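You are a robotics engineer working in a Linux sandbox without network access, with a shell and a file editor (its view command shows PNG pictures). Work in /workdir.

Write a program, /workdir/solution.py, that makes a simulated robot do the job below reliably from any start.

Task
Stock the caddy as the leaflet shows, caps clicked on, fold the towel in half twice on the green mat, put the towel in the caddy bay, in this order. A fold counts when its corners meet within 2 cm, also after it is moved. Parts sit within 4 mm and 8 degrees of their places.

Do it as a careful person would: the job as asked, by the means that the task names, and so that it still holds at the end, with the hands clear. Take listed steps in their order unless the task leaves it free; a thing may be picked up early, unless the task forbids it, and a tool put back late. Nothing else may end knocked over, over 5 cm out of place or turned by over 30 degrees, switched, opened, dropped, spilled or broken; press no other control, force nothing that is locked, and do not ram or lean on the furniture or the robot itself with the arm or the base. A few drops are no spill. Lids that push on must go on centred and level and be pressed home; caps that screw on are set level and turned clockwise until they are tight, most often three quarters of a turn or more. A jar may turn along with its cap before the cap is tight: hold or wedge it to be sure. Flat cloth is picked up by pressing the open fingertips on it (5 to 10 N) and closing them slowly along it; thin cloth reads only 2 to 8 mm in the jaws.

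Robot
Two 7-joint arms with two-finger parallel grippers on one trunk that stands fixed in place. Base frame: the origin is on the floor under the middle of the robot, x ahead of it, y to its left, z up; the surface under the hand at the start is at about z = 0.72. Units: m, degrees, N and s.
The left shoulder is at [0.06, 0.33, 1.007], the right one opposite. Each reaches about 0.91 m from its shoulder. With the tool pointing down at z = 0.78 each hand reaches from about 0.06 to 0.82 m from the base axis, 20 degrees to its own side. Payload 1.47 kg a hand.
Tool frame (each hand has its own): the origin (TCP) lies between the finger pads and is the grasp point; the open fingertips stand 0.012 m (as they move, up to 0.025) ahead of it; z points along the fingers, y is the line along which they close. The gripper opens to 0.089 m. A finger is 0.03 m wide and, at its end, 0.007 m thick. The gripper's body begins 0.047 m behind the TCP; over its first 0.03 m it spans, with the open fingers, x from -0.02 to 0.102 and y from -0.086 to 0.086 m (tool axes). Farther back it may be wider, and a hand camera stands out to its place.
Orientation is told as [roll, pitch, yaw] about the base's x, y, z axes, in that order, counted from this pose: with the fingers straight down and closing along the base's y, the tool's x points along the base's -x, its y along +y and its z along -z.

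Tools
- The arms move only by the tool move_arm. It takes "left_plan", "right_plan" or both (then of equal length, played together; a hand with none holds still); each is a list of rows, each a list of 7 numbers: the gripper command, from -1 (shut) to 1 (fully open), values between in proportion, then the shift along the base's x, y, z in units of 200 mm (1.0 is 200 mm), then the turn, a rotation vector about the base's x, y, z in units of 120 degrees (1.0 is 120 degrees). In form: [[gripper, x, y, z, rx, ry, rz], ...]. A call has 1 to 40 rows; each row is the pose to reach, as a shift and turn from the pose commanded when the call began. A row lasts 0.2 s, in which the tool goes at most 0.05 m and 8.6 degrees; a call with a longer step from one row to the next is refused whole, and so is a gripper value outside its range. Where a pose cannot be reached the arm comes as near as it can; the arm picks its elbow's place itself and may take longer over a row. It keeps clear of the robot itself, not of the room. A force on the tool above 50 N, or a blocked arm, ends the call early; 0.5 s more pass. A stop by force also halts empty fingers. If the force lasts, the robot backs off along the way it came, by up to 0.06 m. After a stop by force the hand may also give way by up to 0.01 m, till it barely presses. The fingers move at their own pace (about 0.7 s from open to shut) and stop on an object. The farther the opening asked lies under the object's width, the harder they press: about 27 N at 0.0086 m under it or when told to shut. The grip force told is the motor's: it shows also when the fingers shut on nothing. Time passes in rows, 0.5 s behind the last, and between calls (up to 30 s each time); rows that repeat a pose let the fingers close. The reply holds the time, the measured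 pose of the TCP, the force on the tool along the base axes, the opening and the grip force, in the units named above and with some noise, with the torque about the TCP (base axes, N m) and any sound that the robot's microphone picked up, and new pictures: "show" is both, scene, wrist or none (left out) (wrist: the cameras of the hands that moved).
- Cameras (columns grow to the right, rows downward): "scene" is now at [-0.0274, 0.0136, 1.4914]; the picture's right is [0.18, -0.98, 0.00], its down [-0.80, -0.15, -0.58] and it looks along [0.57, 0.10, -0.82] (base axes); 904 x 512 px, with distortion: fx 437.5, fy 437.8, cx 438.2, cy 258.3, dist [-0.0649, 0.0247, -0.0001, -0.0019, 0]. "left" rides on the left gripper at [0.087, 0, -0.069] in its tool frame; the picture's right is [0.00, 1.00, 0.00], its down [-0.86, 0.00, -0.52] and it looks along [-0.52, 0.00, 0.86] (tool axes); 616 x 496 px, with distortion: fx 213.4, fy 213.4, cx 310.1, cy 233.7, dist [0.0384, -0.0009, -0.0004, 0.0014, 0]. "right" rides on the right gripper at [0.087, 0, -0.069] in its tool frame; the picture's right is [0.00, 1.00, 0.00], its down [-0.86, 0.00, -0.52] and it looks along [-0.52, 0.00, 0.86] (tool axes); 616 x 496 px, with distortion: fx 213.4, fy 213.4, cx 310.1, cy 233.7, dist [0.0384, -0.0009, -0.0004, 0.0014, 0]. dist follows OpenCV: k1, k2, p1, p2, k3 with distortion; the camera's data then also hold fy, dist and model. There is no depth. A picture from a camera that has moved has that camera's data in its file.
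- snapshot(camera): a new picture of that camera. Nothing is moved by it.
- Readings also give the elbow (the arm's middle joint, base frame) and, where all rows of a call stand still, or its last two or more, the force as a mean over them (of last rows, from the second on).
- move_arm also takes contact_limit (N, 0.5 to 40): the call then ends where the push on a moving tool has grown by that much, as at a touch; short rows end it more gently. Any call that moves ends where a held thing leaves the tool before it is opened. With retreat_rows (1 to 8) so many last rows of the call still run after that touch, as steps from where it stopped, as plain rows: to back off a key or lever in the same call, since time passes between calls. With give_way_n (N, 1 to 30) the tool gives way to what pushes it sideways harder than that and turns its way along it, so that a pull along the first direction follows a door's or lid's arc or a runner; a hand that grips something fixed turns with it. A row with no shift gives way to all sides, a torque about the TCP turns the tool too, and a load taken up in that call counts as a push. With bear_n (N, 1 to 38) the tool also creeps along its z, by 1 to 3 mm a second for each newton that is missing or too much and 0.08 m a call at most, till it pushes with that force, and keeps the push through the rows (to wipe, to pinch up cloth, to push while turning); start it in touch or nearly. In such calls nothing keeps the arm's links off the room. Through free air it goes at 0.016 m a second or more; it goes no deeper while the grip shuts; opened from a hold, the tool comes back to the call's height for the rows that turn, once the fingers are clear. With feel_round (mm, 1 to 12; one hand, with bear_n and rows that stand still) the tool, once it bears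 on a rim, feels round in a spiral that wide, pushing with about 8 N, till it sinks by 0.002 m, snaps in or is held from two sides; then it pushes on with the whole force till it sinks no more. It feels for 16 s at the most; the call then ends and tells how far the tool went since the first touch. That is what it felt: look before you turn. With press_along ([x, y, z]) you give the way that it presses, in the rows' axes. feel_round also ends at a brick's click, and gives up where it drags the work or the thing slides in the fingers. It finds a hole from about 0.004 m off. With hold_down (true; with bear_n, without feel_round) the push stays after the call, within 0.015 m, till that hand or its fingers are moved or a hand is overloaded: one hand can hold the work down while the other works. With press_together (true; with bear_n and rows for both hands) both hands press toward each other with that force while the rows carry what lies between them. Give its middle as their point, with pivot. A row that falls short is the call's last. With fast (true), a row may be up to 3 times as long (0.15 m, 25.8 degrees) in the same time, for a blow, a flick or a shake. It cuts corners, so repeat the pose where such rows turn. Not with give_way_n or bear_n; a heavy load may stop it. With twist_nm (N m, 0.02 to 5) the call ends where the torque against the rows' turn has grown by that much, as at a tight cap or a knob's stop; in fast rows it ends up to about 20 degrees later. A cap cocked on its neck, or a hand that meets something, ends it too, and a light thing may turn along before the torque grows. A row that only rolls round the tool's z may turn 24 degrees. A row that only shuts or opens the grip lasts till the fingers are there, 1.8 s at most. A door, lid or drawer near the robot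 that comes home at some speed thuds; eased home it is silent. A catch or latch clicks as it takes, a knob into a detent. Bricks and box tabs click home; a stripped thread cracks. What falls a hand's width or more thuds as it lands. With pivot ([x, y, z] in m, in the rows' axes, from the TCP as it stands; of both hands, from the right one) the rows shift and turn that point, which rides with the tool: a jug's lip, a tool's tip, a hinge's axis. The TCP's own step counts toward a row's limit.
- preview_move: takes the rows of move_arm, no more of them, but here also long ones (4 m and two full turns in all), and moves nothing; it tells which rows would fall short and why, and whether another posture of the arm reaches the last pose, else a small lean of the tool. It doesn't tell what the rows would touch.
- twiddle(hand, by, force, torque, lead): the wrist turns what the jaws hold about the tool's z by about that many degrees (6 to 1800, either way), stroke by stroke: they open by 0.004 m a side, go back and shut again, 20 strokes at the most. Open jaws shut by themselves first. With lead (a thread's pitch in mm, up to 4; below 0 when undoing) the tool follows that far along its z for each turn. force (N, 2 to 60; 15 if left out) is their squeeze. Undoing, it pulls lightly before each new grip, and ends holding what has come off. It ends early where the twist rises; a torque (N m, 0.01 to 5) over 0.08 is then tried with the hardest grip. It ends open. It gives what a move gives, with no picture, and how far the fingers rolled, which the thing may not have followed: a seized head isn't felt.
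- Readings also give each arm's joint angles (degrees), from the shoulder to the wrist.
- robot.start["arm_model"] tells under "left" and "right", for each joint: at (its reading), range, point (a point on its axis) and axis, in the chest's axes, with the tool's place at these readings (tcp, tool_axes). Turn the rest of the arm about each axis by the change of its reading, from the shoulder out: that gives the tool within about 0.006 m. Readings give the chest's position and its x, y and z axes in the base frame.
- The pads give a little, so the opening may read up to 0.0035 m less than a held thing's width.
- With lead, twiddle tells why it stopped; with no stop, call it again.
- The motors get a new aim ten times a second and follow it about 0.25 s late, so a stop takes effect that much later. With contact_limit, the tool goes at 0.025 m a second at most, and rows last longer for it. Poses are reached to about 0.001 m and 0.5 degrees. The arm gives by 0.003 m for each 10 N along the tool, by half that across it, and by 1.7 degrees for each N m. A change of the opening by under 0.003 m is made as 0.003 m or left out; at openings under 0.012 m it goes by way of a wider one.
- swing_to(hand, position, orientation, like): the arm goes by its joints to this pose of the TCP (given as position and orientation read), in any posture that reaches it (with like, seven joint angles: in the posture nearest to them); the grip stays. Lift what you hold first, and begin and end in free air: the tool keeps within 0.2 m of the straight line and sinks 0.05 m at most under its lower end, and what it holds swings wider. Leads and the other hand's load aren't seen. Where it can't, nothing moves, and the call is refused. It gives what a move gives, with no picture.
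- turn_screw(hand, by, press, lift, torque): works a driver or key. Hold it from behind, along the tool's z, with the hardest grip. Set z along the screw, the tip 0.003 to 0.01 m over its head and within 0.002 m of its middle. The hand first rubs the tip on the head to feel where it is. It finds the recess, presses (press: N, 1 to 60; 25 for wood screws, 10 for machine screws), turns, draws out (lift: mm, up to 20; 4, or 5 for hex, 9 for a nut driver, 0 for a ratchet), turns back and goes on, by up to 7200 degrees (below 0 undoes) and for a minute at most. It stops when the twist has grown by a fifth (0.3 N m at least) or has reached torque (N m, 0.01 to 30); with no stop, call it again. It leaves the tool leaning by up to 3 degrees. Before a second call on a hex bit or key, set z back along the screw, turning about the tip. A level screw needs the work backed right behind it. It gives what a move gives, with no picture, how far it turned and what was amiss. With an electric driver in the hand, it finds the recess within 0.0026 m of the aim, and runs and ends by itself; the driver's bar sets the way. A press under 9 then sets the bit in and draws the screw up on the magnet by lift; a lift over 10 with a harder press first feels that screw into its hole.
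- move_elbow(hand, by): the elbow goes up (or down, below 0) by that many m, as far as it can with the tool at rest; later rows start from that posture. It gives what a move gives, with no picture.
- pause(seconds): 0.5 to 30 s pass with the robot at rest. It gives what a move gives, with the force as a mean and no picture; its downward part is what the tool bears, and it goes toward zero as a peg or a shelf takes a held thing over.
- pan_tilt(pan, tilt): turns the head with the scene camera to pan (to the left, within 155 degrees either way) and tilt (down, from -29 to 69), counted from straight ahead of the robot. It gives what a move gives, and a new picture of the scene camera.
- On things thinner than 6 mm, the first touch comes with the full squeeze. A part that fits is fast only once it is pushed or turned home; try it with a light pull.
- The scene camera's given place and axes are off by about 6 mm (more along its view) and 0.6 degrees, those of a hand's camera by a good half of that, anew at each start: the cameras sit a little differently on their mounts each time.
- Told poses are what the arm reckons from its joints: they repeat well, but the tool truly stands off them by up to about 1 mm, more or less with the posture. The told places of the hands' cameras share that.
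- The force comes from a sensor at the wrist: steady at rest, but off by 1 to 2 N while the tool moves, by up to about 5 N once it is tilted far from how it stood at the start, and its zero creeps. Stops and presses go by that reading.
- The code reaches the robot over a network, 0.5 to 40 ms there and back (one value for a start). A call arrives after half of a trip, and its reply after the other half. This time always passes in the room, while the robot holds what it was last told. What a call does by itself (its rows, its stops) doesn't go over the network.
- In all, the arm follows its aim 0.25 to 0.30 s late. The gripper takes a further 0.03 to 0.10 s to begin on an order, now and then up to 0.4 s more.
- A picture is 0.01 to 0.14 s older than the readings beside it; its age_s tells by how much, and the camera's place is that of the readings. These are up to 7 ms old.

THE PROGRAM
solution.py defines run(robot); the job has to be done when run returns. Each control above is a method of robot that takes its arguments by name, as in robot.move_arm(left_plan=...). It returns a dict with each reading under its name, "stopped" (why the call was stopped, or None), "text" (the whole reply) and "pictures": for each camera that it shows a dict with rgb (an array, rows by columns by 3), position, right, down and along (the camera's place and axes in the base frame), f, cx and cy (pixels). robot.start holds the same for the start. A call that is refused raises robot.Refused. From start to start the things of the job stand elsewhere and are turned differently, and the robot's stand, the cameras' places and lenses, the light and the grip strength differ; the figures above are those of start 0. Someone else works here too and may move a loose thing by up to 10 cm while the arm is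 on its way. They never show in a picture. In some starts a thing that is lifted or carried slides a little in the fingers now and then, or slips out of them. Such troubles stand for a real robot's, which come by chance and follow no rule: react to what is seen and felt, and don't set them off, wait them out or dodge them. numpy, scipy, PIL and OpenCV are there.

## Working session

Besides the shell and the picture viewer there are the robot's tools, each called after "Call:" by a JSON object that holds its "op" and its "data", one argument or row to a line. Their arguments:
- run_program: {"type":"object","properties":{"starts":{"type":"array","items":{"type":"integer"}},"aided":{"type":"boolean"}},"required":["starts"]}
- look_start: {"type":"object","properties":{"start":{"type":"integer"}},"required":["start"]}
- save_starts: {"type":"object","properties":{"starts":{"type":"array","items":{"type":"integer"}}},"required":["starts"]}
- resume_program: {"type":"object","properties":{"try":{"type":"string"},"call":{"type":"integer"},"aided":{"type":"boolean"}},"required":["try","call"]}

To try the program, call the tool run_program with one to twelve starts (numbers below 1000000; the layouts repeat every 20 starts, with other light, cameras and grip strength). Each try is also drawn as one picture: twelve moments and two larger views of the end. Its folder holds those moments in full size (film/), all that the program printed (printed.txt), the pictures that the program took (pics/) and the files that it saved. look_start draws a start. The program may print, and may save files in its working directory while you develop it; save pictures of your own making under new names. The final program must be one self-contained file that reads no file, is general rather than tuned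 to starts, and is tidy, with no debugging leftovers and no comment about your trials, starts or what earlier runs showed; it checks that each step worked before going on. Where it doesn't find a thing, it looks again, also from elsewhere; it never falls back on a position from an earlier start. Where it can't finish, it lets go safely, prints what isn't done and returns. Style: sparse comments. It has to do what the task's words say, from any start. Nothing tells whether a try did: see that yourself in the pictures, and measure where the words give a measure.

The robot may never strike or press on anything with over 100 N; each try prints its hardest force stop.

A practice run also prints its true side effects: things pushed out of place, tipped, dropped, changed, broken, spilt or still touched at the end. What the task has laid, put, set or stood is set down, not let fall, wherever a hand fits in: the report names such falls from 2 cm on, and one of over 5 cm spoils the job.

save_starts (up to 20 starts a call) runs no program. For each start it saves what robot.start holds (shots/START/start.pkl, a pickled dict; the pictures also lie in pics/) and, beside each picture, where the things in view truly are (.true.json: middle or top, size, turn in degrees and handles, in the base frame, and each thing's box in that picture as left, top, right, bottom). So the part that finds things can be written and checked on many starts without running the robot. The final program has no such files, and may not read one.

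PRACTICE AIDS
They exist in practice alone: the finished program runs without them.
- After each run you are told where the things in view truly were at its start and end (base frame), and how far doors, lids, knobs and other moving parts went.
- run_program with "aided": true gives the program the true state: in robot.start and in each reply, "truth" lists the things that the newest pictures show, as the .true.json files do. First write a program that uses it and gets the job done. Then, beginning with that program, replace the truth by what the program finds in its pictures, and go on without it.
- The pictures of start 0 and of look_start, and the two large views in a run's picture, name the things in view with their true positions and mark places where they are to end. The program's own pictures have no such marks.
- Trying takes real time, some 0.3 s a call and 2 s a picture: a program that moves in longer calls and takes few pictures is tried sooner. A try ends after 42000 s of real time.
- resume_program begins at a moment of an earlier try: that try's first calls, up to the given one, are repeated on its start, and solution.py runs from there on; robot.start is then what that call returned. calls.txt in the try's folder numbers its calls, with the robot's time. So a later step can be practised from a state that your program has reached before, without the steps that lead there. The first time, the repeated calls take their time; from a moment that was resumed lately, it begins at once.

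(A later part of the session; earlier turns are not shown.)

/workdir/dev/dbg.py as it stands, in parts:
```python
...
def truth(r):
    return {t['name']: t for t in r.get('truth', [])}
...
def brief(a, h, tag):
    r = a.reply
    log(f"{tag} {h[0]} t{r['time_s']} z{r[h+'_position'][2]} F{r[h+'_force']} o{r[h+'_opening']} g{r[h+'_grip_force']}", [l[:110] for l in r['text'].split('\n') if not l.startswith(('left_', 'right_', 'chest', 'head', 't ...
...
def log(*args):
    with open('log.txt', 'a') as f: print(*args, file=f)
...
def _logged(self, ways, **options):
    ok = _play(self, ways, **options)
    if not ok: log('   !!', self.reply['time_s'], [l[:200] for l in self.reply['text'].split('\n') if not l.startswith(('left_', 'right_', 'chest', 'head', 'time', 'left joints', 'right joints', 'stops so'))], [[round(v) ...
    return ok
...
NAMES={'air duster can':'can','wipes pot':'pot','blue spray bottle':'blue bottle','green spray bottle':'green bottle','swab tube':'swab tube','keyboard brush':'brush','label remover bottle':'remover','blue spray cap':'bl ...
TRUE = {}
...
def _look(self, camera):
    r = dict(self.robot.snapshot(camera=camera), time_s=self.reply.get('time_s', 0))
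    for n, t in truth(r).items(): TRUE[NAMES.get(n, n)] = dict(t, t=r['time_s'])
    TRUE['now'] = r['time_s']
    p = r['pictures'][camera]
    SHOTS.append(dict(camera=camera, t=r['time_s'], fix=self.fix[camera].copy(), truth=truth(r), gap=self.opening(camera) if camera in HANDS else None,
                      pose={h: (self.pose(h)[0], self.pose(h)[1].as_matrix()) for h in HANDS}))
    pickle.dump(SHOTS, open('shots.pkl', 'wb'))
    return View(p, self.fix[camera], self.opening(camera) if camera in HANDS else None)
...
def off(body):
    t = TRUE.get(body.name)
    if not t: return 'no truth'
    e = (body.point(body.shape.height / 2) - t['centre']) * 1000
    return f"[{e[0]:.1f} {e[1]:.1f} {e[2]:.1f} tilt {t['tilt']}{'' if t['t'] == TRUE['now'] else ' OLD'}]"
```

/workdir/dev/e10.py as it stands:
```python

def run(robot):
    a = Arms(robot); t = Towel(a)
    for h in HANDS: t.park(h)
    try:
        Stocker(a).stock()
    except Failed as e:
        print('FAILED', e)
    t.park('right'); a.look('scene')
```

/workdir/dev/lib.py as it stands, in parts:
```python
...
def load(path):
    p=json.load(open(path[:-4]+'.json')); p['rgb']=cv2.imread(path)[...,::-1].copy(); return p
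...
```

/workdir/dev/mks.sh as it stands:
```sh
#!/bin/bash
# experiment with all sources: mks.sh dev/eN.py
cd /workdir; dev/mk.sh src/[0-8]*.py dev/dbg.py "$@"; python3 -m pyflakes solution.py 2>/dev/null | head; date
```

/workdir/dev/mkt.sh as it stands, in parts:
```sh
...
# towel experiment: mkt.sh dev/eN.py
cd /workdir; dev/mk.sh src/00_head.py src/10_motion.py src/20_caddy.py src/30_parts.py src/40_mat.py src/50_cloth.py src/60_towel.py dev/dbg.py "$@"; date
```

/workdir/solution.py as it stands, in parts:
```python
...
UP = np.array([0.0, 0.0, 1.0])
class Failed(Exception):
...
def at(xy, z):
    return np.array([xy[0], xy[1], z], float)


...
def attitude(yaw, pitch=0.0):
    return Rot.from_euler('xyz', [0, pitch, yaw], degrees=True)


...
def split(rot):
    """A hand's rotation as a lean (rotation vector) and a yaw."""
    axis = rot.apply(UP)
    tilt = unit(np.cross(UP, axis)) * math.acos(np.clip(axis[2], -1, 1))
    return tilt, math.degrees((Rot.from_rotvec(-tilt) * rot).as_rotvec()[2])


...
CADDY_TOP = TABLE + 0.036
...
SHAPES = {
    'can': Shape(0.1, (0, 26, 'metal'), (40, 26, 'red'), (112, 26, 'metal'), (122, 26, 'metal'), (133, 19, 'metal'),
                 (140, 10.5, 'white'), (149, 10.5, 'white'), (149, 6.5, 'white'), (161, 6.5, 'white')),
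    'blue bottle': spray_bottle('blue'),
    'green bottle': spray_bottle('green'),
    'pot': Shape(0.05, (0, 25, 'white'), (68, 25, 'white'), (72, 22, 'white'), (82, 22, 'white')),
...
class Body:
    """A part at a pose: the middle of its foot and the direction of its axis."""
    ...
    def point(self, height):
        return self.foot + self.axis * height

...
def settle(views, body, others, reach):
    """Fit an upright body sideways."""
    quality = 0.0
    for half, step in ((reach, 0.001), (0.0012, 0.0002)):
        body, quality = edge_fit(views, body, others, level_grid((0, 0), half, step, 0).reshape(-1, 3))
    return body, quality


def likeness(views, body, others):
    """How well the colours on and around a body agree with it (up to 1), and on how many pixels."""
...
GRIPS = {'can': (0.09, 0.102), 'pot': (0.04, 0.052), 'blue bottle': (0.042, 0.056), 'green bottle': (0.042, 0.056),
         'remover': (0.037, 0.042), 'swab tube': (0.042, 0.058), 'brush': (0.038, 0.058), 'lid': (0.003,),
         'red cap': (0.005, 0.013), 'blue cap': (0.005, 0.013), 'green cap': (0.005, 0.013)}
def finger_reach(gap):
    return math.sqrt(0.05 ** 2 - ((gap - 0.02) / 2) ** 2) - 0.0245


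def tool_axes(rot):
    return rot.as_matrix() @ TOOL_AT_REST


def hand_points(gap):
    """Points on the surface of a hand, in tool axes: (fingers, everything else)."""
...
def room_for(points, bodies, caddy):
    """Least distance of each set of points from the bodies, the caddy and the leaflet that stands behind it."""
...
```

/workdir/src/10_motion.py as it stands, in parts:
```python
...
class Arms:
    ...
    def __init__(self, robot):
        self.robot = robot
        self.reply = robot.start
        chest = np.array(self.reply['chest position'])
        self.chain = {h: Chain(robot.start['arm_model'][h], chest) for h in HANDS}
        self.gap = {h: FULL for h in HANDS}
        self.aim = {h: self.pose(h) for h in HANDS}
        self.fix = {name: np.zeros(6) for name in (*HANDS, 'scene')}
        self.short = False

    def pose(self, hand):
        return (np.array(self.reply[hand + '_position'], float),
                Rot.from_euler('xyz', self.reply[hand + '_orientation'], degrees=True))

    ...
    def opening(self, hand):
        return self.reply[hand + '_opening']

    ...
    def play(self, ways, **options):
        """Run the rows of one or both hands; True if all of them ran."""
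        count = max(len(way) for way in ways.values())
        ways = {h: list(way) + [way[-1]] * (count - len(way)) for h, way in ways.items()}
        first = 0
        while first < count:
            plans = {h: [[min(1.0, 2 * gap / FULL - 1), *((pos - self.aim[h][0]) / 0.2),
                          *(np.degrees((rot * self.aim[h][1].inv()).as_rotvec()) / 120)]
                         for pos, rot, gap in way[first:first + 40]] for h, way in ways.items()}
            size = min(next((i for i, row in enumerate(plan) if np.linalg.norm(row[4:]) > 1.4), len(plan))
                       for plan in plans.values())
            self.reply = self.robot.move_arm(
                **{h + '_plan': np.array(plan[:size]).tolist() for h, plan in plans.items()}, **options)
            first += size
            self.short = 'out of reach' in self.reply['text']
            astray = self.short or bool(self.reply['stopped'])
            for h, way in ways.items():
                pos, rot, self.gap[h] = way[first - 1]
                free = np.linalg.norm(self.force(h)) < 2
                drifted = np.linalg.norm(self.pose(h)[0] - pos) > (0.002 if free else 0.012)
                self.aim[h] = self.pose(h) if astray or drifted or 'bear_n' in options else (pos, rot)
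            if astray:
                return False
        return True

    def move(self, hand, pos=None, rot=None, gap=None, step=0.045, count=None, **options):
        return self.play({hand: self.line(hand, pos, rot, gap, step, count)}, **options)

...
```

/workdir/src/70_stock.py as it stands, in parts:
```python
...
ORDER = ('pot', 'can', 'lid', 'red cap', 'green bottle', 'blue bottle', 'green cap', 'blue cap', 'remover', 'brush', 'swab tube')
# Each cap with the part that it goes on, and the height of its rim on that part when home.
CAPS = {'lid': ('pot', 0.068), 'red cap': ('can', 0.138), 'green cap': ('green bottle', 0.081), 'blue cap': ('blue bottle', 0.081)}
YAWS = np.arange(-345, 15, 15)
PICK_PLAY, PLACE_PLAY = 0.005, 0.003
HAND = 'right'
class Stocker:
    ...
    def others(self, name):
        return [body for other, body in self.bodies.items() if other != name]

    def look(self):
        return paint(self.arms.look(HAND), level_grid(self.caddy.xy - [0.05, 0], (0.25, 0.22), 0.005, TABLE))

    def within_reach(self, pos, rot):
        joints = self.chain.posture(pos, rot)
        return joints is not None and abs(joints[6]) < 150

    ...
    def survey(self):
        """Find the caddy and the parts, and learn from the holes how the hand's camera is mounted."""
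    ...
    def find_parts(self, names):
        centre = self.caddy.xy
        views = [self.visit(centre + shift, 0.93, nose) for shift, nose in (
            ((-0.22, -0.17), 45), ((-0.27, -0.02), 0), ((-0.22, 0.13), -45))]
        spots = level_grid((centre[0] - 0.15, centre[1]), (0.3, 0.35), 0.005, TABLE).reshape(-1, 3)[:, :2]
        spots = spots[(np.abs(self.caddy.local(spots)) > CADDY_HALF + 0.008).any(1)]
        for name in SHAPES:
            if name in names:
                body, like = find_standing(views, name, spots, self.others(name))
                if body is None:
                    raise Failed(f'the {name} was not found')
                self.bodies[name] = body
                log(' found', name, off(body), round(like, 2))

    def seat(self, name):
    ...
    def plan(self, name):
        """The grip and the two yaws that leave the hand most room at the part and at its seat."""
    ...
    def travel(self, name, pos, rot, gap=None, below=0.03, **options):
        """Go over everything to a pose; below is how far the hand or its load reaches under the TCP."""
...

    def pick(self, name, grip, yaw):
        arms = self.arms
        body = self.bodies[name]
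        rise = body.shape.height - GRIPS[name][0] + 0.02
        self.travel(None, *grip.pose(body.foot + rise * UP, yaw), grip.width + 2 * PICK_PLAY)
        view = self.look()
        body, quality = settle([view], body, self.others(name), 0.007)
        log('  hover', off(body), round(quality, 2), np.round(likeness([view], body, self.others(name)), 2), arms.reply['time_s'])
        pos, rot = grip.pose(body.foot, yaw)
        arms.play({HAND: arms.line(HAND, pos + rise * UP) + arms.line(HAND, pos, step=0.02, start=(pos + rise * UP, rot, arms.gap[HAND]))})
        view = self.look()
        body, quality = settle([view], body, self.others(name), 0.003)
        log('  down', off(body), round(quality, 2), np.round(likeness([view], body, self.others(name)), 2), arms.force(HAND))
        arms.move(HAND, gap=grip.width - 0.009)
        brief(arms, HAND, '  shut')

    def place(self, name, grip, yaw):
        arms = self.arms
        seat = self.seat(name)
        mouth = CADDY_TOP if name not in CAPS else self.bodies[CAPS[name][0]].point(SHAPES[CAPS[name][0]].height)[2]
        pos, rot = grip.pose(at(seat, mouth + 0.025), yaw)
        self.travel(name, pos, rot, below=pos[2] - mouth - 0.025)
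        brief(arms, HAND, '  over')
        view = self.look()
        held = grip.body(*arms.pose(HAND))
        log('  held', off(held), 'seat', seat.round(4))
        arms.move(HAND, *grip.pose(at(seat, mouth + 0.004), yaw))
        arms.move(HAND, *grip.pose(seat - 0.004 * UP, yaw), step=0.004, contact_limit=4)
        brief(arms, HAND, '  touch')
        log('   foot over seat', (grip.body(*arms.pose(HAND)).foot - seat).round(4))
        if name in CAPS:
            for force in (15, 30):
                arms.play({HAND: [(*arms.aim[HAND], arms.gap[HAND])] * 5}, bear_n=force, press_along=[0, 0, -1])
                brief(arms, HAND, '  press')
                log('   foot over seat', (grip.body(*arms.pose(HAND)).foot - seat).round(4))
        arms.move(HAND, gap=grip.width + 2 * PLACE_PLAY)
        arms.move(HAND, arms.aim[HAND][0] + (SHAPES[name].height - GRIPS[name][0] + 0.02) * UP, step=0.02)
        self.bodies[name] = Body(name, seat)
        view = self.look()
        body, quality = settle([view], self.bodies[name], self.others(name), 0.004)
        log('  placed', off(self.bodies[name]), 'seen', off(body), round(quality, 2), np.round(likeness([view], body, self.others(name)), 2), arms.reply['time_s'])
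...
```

Call:
{"op": "run_program", "data": {
  "starts": [10],
  "aided": true
}}

```text
start 10: the program ran to its end; ended at 230 s after 166 calls; force stops 0; side effects: none; picture: runs/015_start10/film.png
truly, at the start (base frame, m): cleaning caddy middle [0.755, -0.104, 0.738], turned -89.0 degrees; air duster can middle [0.54, 0.046, 0.8], turned -5.0 degrees; wipes pot middle [0.565, -0.176, 0.761], turned -11.0 degrees; blue spray bottle middle [0.568, -0.1, 0.772], turned -2.0 degrees; green spray bottle middle [0.56, -0.028, 0.772], turned -45.0 degrees; swab tube middle [0.438, -0.042, 0.759], turned 131.0 degrees; keyboard brush middle [0.481, -0.299, 0.76], turned 176.0 degrees; label remover bottle middle [0.469, 0.014, 0.757], turned 67.0 degrees; blue spray cap middle [0.5, -0.192, 0.733], turned 155.0 degrees; green spray cap middle [0.486, -0.122, 0.733], turned -139.0 degrees; red spray cap middle [0.43, -0.222, 0.733], turned -71.0 degrees; teal pot lid middle [0.544, -0.27, 0.728], turned -122.0 degrees; towel middle [0.651, 0.348, 0.741], its own corners [[0.686, 0.389, 0.723], [0.717, 0.287, 0.736], [0.708, 0.254, 0.723], [0.525, 0.357, 0.723]], 28% lying open; green mat top [0.66, 0.3, 0.722], turned -90.0 degrees; caddy bay top [0.753, -0.034, 0.725], turned -89.0 degrees
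truly, at the end (base frame, m): cleaning caddy middle [0.755, -0.105, 0.738], turned -88.0 degrees; air duster can middle [0.83, -0.172, 0.806], turned -5.0 degrees; wipes pot middle [0.832, -0.242, 0.766], turned -11.0 degrees; blue spray bottle middle [0.757, -0.174, 0.777], turned -4.0 degrees; green spray bottle middle [0.759, -0.243, 0.777], turned -47.0 degrees; swab tube middle [0.686, -0.162, 0.764], turned 131.0 degrees; keyboard brush middle [0.688, -0.21, 0.765], turned 176.0 degrees; label remover bottle middle [0.689, -0.256, 0.762], turned 67.0 degrees; blue spray cap middle [0.757, -0.174, 0.821], turned 151.0 degrees; green spray cap middle [0.759, -0.243, 0.821], turned -141.0 degrees; red spray cap middle [0.83, -0.172, 0.879], turned -63.0 degrees; teal pot lid middle [0.832, -0.242, 0.804], turned 163.0 degrees; towel middle [0.651, 0.348, 0.741], its own corners [[0.686, 0.389, 0.723], [0.717, 0.287, 0.736], [0.708, 0.254, 0.723], [0.525, 0.357, 0.723]], 28% lying open; green mat top [0.66, 0.3, 0.722], turned -90.0 degrees; caddy bay top [0.753, -0.035, 0.725], turned -88.0 degrees
```

```bash
cd /workdir; cut -c1-260 runs/015*/log.txt
```

```text
caddy [ 0.7555 -0.1042] 1.2 0.8754028677940369 0.6430839002267573 [-0.0015, 0.0009, -0.0046, 0.0035, 0.0018, -0.0015] 23.4
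 found can [-0.5 1.8 0.5 tilt 0] 0.51
 found blue bottle [0.3 1.2 0.0 tilt 0] 0.64
 found green bottle [-0.1 0.4 0.0 tilt 0] 0.66
 found pot [-0.3 0.0 0.0 tilt 0] 0.71
 found remover [0.3 1.0 0.5 tilt 0] 0.68
 found swab tube [-0.5 1.6 0.0 tilt 0] 0.65
 found brush [-0.1 1.2 0.0 tilt 0] 0.73
 found lid [0.1 0.8 0.5 tilt 0] 0.73
 found red cap [-0.5 1.2 0.5 tilt 0] 0.74
 found blue cap [0.1 1.2 0.5 tilt 0] 0.67
 found green cap [0.9 1.4 0.5 tilt 0] 0.65
plan pot pitch 15 foot [-0.014  0.     0.065] -165 -165 [0.011 0.011] high 0.844
  hover [1.1 0.6 0.0 tilt 0] 0.42 [7.600e-01 4.161e+03] 35.4
  down [1.3 1.2 0.0 tilt 0] 0.43 [6.0000e-01 1.0368e+04] [ 0.2 -0.2  0.3]
  shut r t38.6 z0.7862 F[0.3, -0.4, 0.1] o0.0499 g27.0 
  over r t41.8 z0.8476 F[0.3, -0.4, -1.0] o0.0499 g27.2 
  held [1.1 0.5 0.3 tilt 0] seat [ 0.8303 -0.2421  0.725 ]
   !! 45.7 ["stopped in row 10 (right hand): the force on the tool changed by as much as was asked; the commanded pose now lies on the row's line, as far along as the tool got"] [[-3, 69, 22, 44, -22, 54, -2]]
  touch r t45.7 z0.7913 F[0.0, -0.4, 0.6] o0.0499 g27.6 ['stopped in row 10 (right hand): the force on the tool changed by as much as was asked; the commanded pose now ']
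   foot over seat [ 0.001  -0.0005  0.    ]
  placed [1.3 0.9 0.0 tilt 0] seen [0.3 1.1 0.0 tilt 0] 0.63 [8.900e-01 4.125e+03] 48.2
plan can pitch 30 foot [-0.054  0.     0.104] -165 -165 [0.011 0.011] high 0.844
  hover [-0.3 0.2 0.5 tilt 0] 0.45 [  0.92 687.  ] 51.9
  down [0.7 -0.2 0.5 tilt 0] 0.38 [7.500e-01 3.662e+03] [ 0.1 -0.2 -0.1]
  shut r t54.7 z0.8371 F[0.2, -0.7, 0.2] o0.0519 g24.1 
  over r t58.2 z0.8977 F[0.5, -0.4, -1.8] o0.0519 g23.4 
  held [-0.7 0.4 -0.1 tilt 1] seat [ 0.8289 -0.1719  0.725 ]
   !! 62.9 ["stopped in row 10 (right hand): the force on the tool changed by as much as was asked; the commanded pose now lies on the row's line, as far along as the tool got"] [[7, 52, 7, 72, -6, 26, -2]]
  touch r t62.9 z0.8419 F[0.5, -0.2, 0.5] o0.0519 g24.0 ['stopped in row 10 (right hand): the force on the tool changed by as much as was asked; the commanded pose now ']
   foot over seat [-0.0003  0.0006 -0.0004]
  placed [-0.1 0.1 -0.5 tilt 0] seen [-0.3 0.5 -0.5 tilt 0] 0.56 [  0.92 696.  ] 66.2
plan lid pitch 30 foot [-0.01   0.     0.029] -60 -135 [0.011  0.0056] high 0.906
  hover [-0.1 -1.0 0.5 tilt 0] 0.52 [8.40e-01 3.73e+03] 72.0
  down [0.7 -1.4 0.5 tilt 0] 0.46 [8.600e-01 6.005e+03] [-0.1 -0.6  0.3]
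  shut r t75.9 z0.7512 F[-0.2, -0.3, 0.3] o0.0499 g27.5 
  over r t80.2 z0.8647 F[0.0, -0.5, 0.7] o0.0499 g27.5 
  held [-0.3 0.1 0.6 tilt 0] seat [ 0.8303 -0.2421  0.793 ]
   !! 82.8 ["stopped in row 5 (right hand): the force on the tool changed by as much as was asked; the commanded pose now lies on the row's line, as far along as the tool got"] [[-10, 58, 20, 64, 8, 39, -52]]
  touch r t82.8 z0.8278 F[0.2, -0.4, 1.0] o0.0499 g27.9 ['stopped in row 5 (right hand): the force on the tool changed by as much as was asked; the commanded pose now l']
   foot over seat [-0.0001 -0.0002  0.0042]
  press r t84.3 z0.8262 F[-4.3, -0.3, 13.5] o0.0499 g27.4 ['heard: snap']
   foot over seat [ 0.0016 -0.0002  0.0027]
  press r t85.9 z0.8174 F[-6.9, 0.9, 23.5] o0.0499 g27.9 
   foot over seat [ 0.0041  0.0016 -0.0061]
  placed [-1.7 -0.1 -2.5 tilt 0] seen [0.7 0.5 -2.5 tilt 0] 0.53 [9.400e-01 5.482e+03] 88.8
plan red cap pitch 30 foot [-0.015  0.     0.04 ] -165 -165 [0.011  0.0076] high 0.906
  hover [-0.1 0.6 0.5 tilt 0] 0.58 [7.60e-01 1.06e+03] 93.2
  down [-2.3 -0.4 0.5 tilt 0] 0.47 [7.700e-01 1.869e+03] [ 0.3 -0.6  0.2]
  shut r t96.2 z0.7628 F[0.4, -0.6, 0.5] o0.0269 g27.9 
  over r t100.5 z0.9529 F[0.3, 0.0, 0.1] o0.0269 g27.8 
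  held [0.0 -0.4 0.9 tilt 0] seat [ 0.8289 -0.1719  0.863 ]
   !! 103.8 ["stopped in row 8 (right hand): the force on the tool changed by as much as was asked; the commanded pose now lies on the row's line, as far along as the tool got"] [[-9, 51, 32, 69, -34, 37, 13]]
  touch r t103.8 z0.9082 F[0.8, 0.0, 1.0] o0.0269 g27.1 ['stopped in row 8 (right hand): the force on the tool changed by as much as was asked; the commanded pose now l']
   foot over seat [0.0008 0.     0.0027]
  press r t105.3 z0.908 F[-1.5, -1.1, 13.5] o0.0269 g27.6 
   foot over seat [0.0024 0.0007 0.0027]
  press r t106.9 z0.9004 F[-2.7, -1.6, 24.0] o0.0269 g27.2 
   foot over seat [ 0.0048  0.0015 -0.0048]
  placed [-1.1 0.1 -2.5 tilt 0] seen [-0.5 0.9 -2.5 tilt 0] 0.68 [9.30e-01 1.56e+03] 109.8
plan green bottle pitch 15 foot [-0.015  0.     0.068] -180 -180 [0.011 0.011] high 0.91
  hover [-0.3 1.0 0.0 tilt 0] 0.55 [6.60e-01 2.02e+03] 112.5
  down [-0.5 1.2 0.0 tilt 0] 0.52 [5.200e-01 7.012e+03] [ 0.3 -0.4  0.4]
  shut r t115.6 z0.7903 F[0.2, -0.4, 0.4] o0.0367 g21.7 
  over r t119.3 z0.8503 F[0.1, 0.1, -1.1] o0.0367 g21.9 
  held [0.7 0.1 0.6 tilt 0] seat [ 0.7584 -0.2436  0.725 ]
   !! 123.0 ["stopped in row 10 (right hand): the force on the tool changed by as much as was asked; the commanded pose now lies on the row's line, as far along as the tool got"] [[-10, 50, 24, 81, -30, 40, 25]]
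  touch r t123.0 z0.7954 F[0.7, 0.1, 0.3] o0.0367 g21.9 ['stopped in row 10 (right hand): the force on the tool changed by as much as was asked; the commanded pose now ']
   foot over seat [0.0003 0.0003 0.0007]
  placed [0.4 -0.6 0.0 tilt 0] seen [-0.2 0.6 0.0 tilt 0] 0.55 [8.900e-01 2.024e+03] 125.5
plan blue bottle pitch 15 foot [-0.015  0.     0.068] -225 -225 [0.011 0.011] high 0.91
  hover [0.1 0.4 0.0 tilt 0] 0.52 [6.500e-01 2.037e+03] 128.6
  down [0.9 1.2 0.0 tilt 0] 0.54 [6.600e-01 7.258e+03] [ 0.6 -0.1  0.4]
  shut r t131.4 z0.7898 F[0.6, 0.0, 0.4] o0.0367 g21.3 
  over r t135.4 z0.8515 F[0.1, 0.0, -0.6] o0.0367 g21.4 
  held [-0.7 0.5 -0.2 tilt 0] seat [ 0.7569 -0.1734  0.725 ]
   !! 139.1 ["stopped in row 10 (right hand): the force on the tool changed by as much as was asked; the commanded pose now lies on the row's line, as far along as the tool got"] [[6, 57, 17, 63, -33, 58, 77]]
  touch r t139.1 z0.7946 F[0.2, -0.3, 0.6] o0.0367 g21.5 ['stopped in row 10 (right hand): the force on the tool changed by as much as was asked; the commanded pose now ']
   foot over seat [ 0.0003  0.0001 -0.0001]
  placed [-1.1 0.6 0.0 tilt 0] seen [0.1 -0.2 0.0 tilt 0] 0.5 [8.000e-01 2.047e+03] 142.4
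plan green cap pitch 15 foot [-0.007  0.     0.041] -165 -165 [0.011  0.0076] high 0.91
  hover [1.1 2.0 0.5 tilt 0] 0.58 [7.100e-01 1.263e+03] 146.1
  down [1.7 0.4 0.5 tilt 0] 0.54 [7.500e-01 2.158e+03] [ 0.1 -0.1  0.2]
  shut r t148.8 z0.7602 F[0.3, -0.1, 0.8] o0.0269 g22.4 
  over r t152.3 z0.8936 F[0.3, -0.1, 0.3] o0.0269 g22.5 
  held [0.3 -0.2 -1.3 tilt 0] seat [ 0.7584 -0.2436  0.806 ]
   !! 155.4 ["stopped in row 8 (right hand): the force on the tool changed by as much as was asked; the commanded pose now lies on the row's line, as far along as the tool got"] [[-13, 45, 26, 81, -23, 44, 4]]
  touch r t155.4 z0.8487 F[0.0, -0.4, 1.0] o0.0269 g22.0 ['stopped in row 8 (right hand): the force on the tool changed by as much as was asked; the commanded pose now l']
   foot over seat [0.0005 0.0005 0.0013]
  press r t157.0 z0.8475 F[-1.8, -1.3, 13.2] o0.0269 g22.3 ['heard: snap']
   foot over seat [0.0034 0.0013 0.0002]
  press r t158.5 z0.8325 F[-3.6, -0.5, 19.4] o0.0269 g23.6 
   foot over seat [ 0.0048  0.0017 -0.0148]
  placed [-0.6 -0.6 -1.5 tilt 0] seen [-0.0 0.4 -1.5 tilt 0] 0.43 [5.700e-01 1.836e+03] 161.6
plan blue cap pitch 15 foot [-0.007  0.     0.041] -165 -165 [0.011  0.0076] high 0.91
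  hover [1.1 1.2 0.5 tilt 0] 0.58 [7.000e-01 1.236e+03] 164.8
  down [1.3 0.6 0.5 tilt 0] 0.54 [7.400e-01 2.173e+03] [ 0.  -0.2  0.3]
  shut r t167.7 z0.7616 F[0.0, 0.1, 0.2] o0.0265 g27.5 
  over r t170.9 z0.8968 F[0.3, -0.5, 0.3] o0.0265 g27.4 
  held [1.6 0.8 0.9 tilt 0] seat [ 0.7569 -0.1734  0.806 ]
   !! 174.0 ["stopped in row 8 (right hand): the force on the tool changed by as much as was asked; the commanded pose now lies on the row's line, as far along as the tool got"] [[-8, 48, 30, 76, -28, 47, 12]]
  touch r t174.0 z0.8506 F[0.9, -0.3, 1.0] o0.0265 g27.9 ['stopped in row 8 (right hand): the force on the tool changed by as much as was asked; the commanded pose now l']
   foot over seat [ 0.0004 -0.0006  0.0032]
  press r t175.6 z0.8499 F[-2.1, -1.1, 14.0] o0.0265 g27.7 
   foot over seat [0.0034 0.0001 0.0025]
  press r t177.1 z0.8462 F[-6.0, -2.3, 27.8] o0.0261 g26.8 ['heard: snap']
   foot over seat [ 0.0057  0.0009 -0.0011]
  placed [-0.1 0.6 -1.5 tilt 0] seen [0.1 1.0 -1.5 tilt 0] 0.41 [5.800e-01 1.735e+03] 180.1
plan remover pitch 0 foot [0.    0.    0.062] -165 -165 [0.011 0.011] high 0.853
  hover [-0.7 1.6 0.5 tilt 0] 0.56 [7.900e-01 1.993e+03] 183.4
  down [-0.7 0.6 0.5 tilt 0] 0.52 [8.800e-01 4.705e+03] [ 0.5 -0.4  0.7]
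  shut r t185.8 z0.7822 F[0.5, 0.0, 0.4] o0.0281 g23.1 
  over r t189.1 z0.843 F[0.4, -0.5, -0.1] o0.0281 g22.8 
  held [-0.3 0.4 -0.8 tilt 1] seat [ 0.6885 -0.2549  0.725 ]
   !! 192.9 ["stopped in row 10 (right hand): the force on the tool changed by as much as was asked; the commanded pose now lies on the row's line, as far along as the tool got"] [[-13, 47, 27, 84, -24, 55, 5]]
  touch r t192.9 z0.787 F[0.1, -0.4, 0.6] o0.0281 g23.0 ['stopped in row 10 (right hand): the force on the tool changed by as much as was asked; the commanded pose now ']
   foot over seat [ 0.0007 -0.0002 -0.0003]
  placed [-0.5 1.1 0.5 tilt 0] seen [-0.1 1.1 0.5 tilt 0] 0.46 [7.100e-01 2.039e+03] 195.0
plan brush pitch 0 foot [0.    0.    0.083] -120 -120 [0.011 0.011] high 0.853
  hover [-0.7 1.2 0.0 tilt 0] 0.5 [6.600e-01 1.391e+03] 197.3
  down [-0.3 -0.2 0.0 tilt 0] 0.54 [8.600e-01 2.993e+03] [ 0.5 -0.3 -0.2]
  shut r t200.2 z0.8035 F[0.5, 0.4, 0.2] o0.0254 g24.6 
  over r t203.1 z0.8646 F[0.5, -0.1, -0.5] o0.0254 g24.8 
  held [0.2 1.4 0.2 tilt 1] seat [ 0.6875 -0.2088  0.725 ]
   !! 206.6 ["stopped in row 10 (right hand): the force on the tool changed by as much as was asked; the commanded pose now lies on the row's line, as far along as the tool got"] [[-14, 49, 36, 81, -31, 60, -32]]
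  touch r t206.6 z0.8084 F[0.4, -0.2, 0.7] o0.0254 g24.8 ['stopped in row 10 (right hand): the force on the tool changed by as much as was asked; the commanded pose now ']
   foot over seat [ 0.0002  0.0006 -0.    ]
  placed [-0.5 1.2 0.0 tilt 0] seen [-0.7 1.6 0.0 tilt 0] 0.32 [2.30e-01 1.41e+03] 208.9
plan swab tube pitch 0 foot [0.    0.    0.067] -240 -240 [0.011 0.011] high 0.853
  hover [0.7 0.2 0.0 tilt 0] 0.45 [6.700e-01 2.529e+03] 213.6
  down [0.1 2.0 0.0 tilt 0] 0.55 [5.400e-01 5.515e+03] [ 0.7 -0.1 -0.1]
  shut r t216.2 z0.7871 F[0.4, -0.2, -0.1] o0.0277 g22.0 
  over r t220.0 z0.8494 F[0.4, -0.2, -0.1] o0.0277 g22.7 
  held [0.9 -0.7 0.1 tilt 0] seat [ 0.6866 -0.1627  0.725 ]
   !! 223.8 ["stopped in row 10 (right hand): the force on the tool changed by as much as was asked; the commanded pose now lies on the row's line, as far along as the tool got"] [[0, 48, 22, 78, -19, 57, 85]]
  touch r t223.8 z0.792 F[0.8, -0.7, 1.0] o0.0277 g22.1 ['stopped in row 10 (right hand): the force on the tool changed by as much as was asked; the commanded pose now ']
   foot over seat [ 0.0003 -0.0006 -0.0003]
  placed [0.6 -0.7 0.0 tilt 0] seen [0.4 -0.1 0.0 tilt 0] 0.48 [7.00e-01 2.55e+03] 226.7
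```

```bash
cd /workdir; python3 - <<'EOF'
import re
p='src/10_motion.py'; s=open(p).read()
s=s.replace("        self.short = False\n\n    def pose","        self.short = False\n        self.snaps = 0\n\n    def pose")
s=s.replace("            self.short = 'out of reach' in self.reply['text']\n","            self.short = 'out of reach' in self.reply['text']\n            self.snaps += 'snap' in self.reply['text'] or 'click' in self.reply['text']\n")
s=s.replace("(0.002 if free else 0.012)","(0.002 if free else 0.025)")
open(p,'w').write(s)
p='src/70_stock.py'; s=open(p).read()
s=s.replace("CAPS = {'lid': ('pot', 0.068), 'red cap': ('can', 0.138), 'green cap': ('green bottle', 0.081), 'blue cap': ('blue bottle', 0.081)}",
"CAPS = {'lid': ('pot', 0.0705), 'red cap': ('can', 0.14), 'green cap': ('green bottle', 0.0825), 'blue cap': ('blue bottle', 0.0825)}")
i=s.index("    def pick(self, name, grip, yaw):")
s=s[:i]+'''    def pick(self, name, grip, yaw):
        arms = self.arms
        body = self.bodies[name]
        rise = body.shape.height - GRIPS[name][0] + 0.02
        self.travel(None, *grip.pose(body.foot + rise * UP, yaw), grip.width + 2 * PICK_PLAY)
        view = self.look()
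        body, quality = settle([view], body, self.others(name), 0.007)
        like = likeness([view], body, self.others(name))[0]
        log('  hover', off(body), round(quality, 2), round(like, 2), arms.reply['time_s'])
        if like < 0.4 or quality < 0.3:
            return False
        pos, rot = grip.pose(body.foot, yaw)
        arms.move(HAND, pos + rise * UP)
        if not arms.move(HAND, pos, step=0.02, contact_limit=3):
            arms.move(HAND, pos + rise * UP)
            return False
        view = self.look()
        body, quality = settle([view], body, self.others(name), 0.003)
        log('  down', off(body), round(quality, 2), round(likeness([view], body, self.others(name))[0], 2))
        arms.move(HAND, gap=grip.width - 0.009)
        if abs(arms.opening(HAND) - grip.width) > 0.005:
            brief(arms, HAND, '  shut')
            arms.move(HAND, gap=grip.width + 2 * PICK_PLAY)
            return False
        return True

    def push(self, limit):
        """Push straight down, harder and harder, until something snaps or the force reaches the limit."""
        arms = self.arms
        start, snaps = arms.pose(HAND)[0], arms.snaps
        for _ in range(12):
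            pos, force = arms.pose(HAND)[0], arms.force(HAND)[2]
            if arms.snaps > snaps or force > limit - 1.5 or start[2] - pos[2] > 0.008:
                break
            step = at(start - pos, -min(0.003, 0.00022 * (limit - force)))
            arms.move(HAND, arms.aim[HAND][0] + step, count=2)
            log('    push', (1000 * (arms.pose(HAND)[0] - start)).round(1), arms.force(HAND), arms.snaps - snaps)

    def press(self, name, yaw):
        """Press on the middle of a cap with the shut fingertips."""
        arms = self.arms
        top = self.bodies[name].point(SHAPES[name].height)
        points = np.vstack(hand_points(0))
        for pitch, turn in ((p, t) for p in (0, 10, 20, 30, 45) for t in sorted(YAWS, key=lambda t: abs(t - yaw))):
            rot = attitude(turn, pitch)
            pos = top - tool_axes(rot) @ [-0.015 * (pitch > 0), 0, finger_reach(0)]
            bodies = [body for body in self.others(name) if body.name != CAPS[name][0]]
            if (room_for(pos + points @ tool_axes(rot).T, bodies, self.caddy) > 0.01
                    and all(self.within_reach(pos + rise * UP, rot) for rise in (-0.01, 0.03))):
                break
        log('   press', pitch, turn)
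        self.travel(None, pos + 0.008 * UP, rot, 0)
        arms.move(HAND, pos - 0.01 * UP, step=0.004, contact_limit=3)
        self.push(47)
        arms.move(HAND, pos + 0.03 * UP, step=0.02)

    def place(self, name, grip, yaw):
        arms = self.arms
        seat = self.seat(name)
        mouth = CADDY_TOP if name not in CAPS else self.bodies[CAPS[name][0]].point(SHAPES[CAPS[name][0]].height)[2]
        pos, rot = grip.pose(at(seat, mouth + 0.025), yaw)
        self.travel(name, pos, rot, below=pos[2] - mouth - 0.025)
        view = self.look()
        held = grip.body(*arms.pose(HAND))
        log('  held', off(held), arms.opening(HAND), arms.reply['right_grip_force'])
        if arms.opening(HAND) < grip.width - 0.005:
            raise Failed('lost ' + name)
        snaps = arms.snaps
        arms.move(HAND, *grip.pose(at(seat, mouth + 0.004), yaw))
        arms.move(HAND, *grip.pose(seat - 0.004 * UP, yaw), step=0.004, contact_limit=4)
        log('   foot over seat', (1000 * (grip.body(*arms.pose(HAND)).foot - seat)).round(1))
        if name in CAPS and arms.snaps == snaps:
            self.push(14)
        arms.move(HAND, gap=grip.width + 2 * PLACE_PLAY)
        arms.move(HAND, arms.aim[HAND][0] + (SHAPES[name].height - GRIPS[name][0] + 0.02) * UP, step=0.02)
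        self.bodies[name] = Body(name, seat)
        view = self.look()
        body, quality = settle([view], self.bodies[name], self.others(name), 0.004)
        log('  placed', off(self.bodies[name]), 'seen', off(body), round(quality, 2), round(likeness([view], body, self.others(name))[0], 2), arms.reply['time_s'])
        if name in CAPS and arms.snaps == snaps:
            self.press(name, yaw)
        if name in CAPS: log('  SNAPPED' if arms.snaps > snaps else '  NO SNAP')
        self.placed.add(name)

    def stock(self):
        self.survey()
        for name in ORDER:
            for _ in range(3):
                grip, yaw, last = self.plan(name)
                if self.pick(name, grip, yaw):
                    break
                self.arms.move(HAND, at(self.arms.aim[HAND][0], 0.95))
                loose = [n for n in ORDER if n not in self.placed]
                self.bodies = {n: b for n, b in self.bodies.items() if n in self.placed}
                self.find_parts(loose)
            self.place(name, grip, last)
'''
s=s.replace("                log(' found', name, off(body), round(like, 2))\n","                if like < 0.5 or any(abs(float(v)) > 2.5 for v in off(body)[1:].split()[:2]): log(' found', name, off(body), round(like, 2))\n")
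open(p,'w').write(s)
p='dev/dbg.py'; s=open(p).read()
s=s.replace("    for n, t in truth(r).items(): TRUE[NAMES.get(n, n)] = dict(t, t=r['time_s'])\n","""    for n, t in truth(r).items():
        n = NAMES.get(n, n); old = TRUE.get(n)
        if old and 'centre' in t and n != 'towel' and np.linalg.norm(np.subtract(t['centre'], old['centre'])) > 0.004 and n != TRUE.get('held'):
            log('  ## MOVED', n, old['centre'], '->', t['centre'], 'tilt', t.get('tilt'), 'yaw', old['yaw'], t['yaw'], 'between', old['t'], r['time_s'])
        TRUE[n] = dict(t, t=r['time_s'])
""")
s=s.replace("    if not ok: log('   !!',","    if not ok and 'as much as was asked' not in self.reply['text'] or 'thud' in self.reply['text']: log('   !!',")
s+='''
_pick = Stocker.pick
def _picked(self, name, *args):
    TRUE['held'] = None
    ok = _pick(self, name, *args)
    if ok: TRUE['held'] = name
    return ok
Stocker.pick = _picked
'''
open(p,'w').write(s)
EOF
cat > dev/mock.py <<'EOF'
# replays the pictures of a finished run against solution.py with ideal kinematics, to catch crashes offline
import sys,glob,json,pickle,cv2,numpy as np,os,runpy
from scipy.spatial.transform import Rotation as Rot
d=glob.glob(f'/workdir/runs/{sys.argv[1]}*')[0]; k=int(d.split('start')[-1])%20
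class Robot:
    class Refused(Exception): pass
    def __init__(s):
        s.start=pickle.load(open(f'/workdir/shots/{k}/start.pkl','rb')); s.r=dict(s.start); s.r['stopped']=None
        s.pics=[f for f in sorted(glob.glob(d+'/pics/*.png')) if not os.path.basename(f).startswith('000_')]
        s.shots=pickle.load(open(d+'/shots.pkl','rb')); s.n=0
    def snapshot(s,camera):
        f=s.pics[s.n]; p=json.load(open(f[:-4]+'.json')); p['rgb']=cv2.imread(f)[...,::-1].copy(); s.n+=1
        return {'pictures':{camera:p},'truth':list(s.shots[s.n-1]['truth'].values())}
    def swing_to(s,hand,position,orientation,like=None):
        s.r=dict(s.r,text=''); s.r[hand+'_position']=position; s.r[hand+'_orientation']=orientation; return s.r
    def pause(s,seconds): return s.r
    def move_arm(s,**kw):
        s.r=dict(s.r,text='',time_s=s.r['time_s']+1)
        for h in ('left','right'):
            if h+'_plan' in kw:
                P=np.array(kw[h+'_plan']); assert 1<=len(P)<=40 and np.abs(P[:,0]).max()<=1
                Q=np.vstack([np.zeros(7),P]); assert np.linalg.norm(np.diff(Q[:,1:4],axis=0),axis=1).max()<=0.25001
                R=Rot.from_rotvec(np.radians(Q[:,4:]*120)); assert np.degrees((R[1:]*R[:-1].inv()).magnitude()).max()<=8.6
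                s.r[h+'_position']=(np.array(s.r[h+'_position'])+P[-1,1:4]*0.2).tolist()
                s.r[h+'_orientation']=(R[-1]*Rot.from_euler('xyz',s.r[h+'_orientation'],degrees=True)).as_euler('xyz',degrees=True).tolist()
                g=(P[-1,0]+1)/2*0.089; old=s.r[h+'_opening']
                s.r[h+'_opening']=g+0.009 if abs(old-g-0.019)<1e-4 else old if abs(old-g-0.009)<1e-4 else g
        return s.r
os.chdir('/workdir/tmp'); open('log.txt','w')
runpy.run_path('/workdir/solution.py')['run'](Robot())
EOF
dev/mks.sh dev/e10.py; ls runs/015*/pics | head -4; time python3 dev/mock.py 015 2>&1 | tail -5; tail -5 tmp/log.txt
```

```text
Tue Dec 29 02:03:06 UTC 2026
000_left.json
000_left.png
000_right.json
000_right.png
  hover [0.7 0.2 0.0 tilt 0] 0.45 0.67 137.0
  down [0.1 2.0 0.0 tilt 0] 0.55 0.54
  held [0.6 0.3 -1.0 tilt 0] 0.0286 0.0
   foot over seat [ 0. -0. -4.]
  placed [0.6 -0.7 0.0 tilt 0] seen [0.4 -0.1 0.0 tilt 0] 0.48 0.7 145.0
real	0m10.846s
user	0m10.712s
sys	0m0.381s
```

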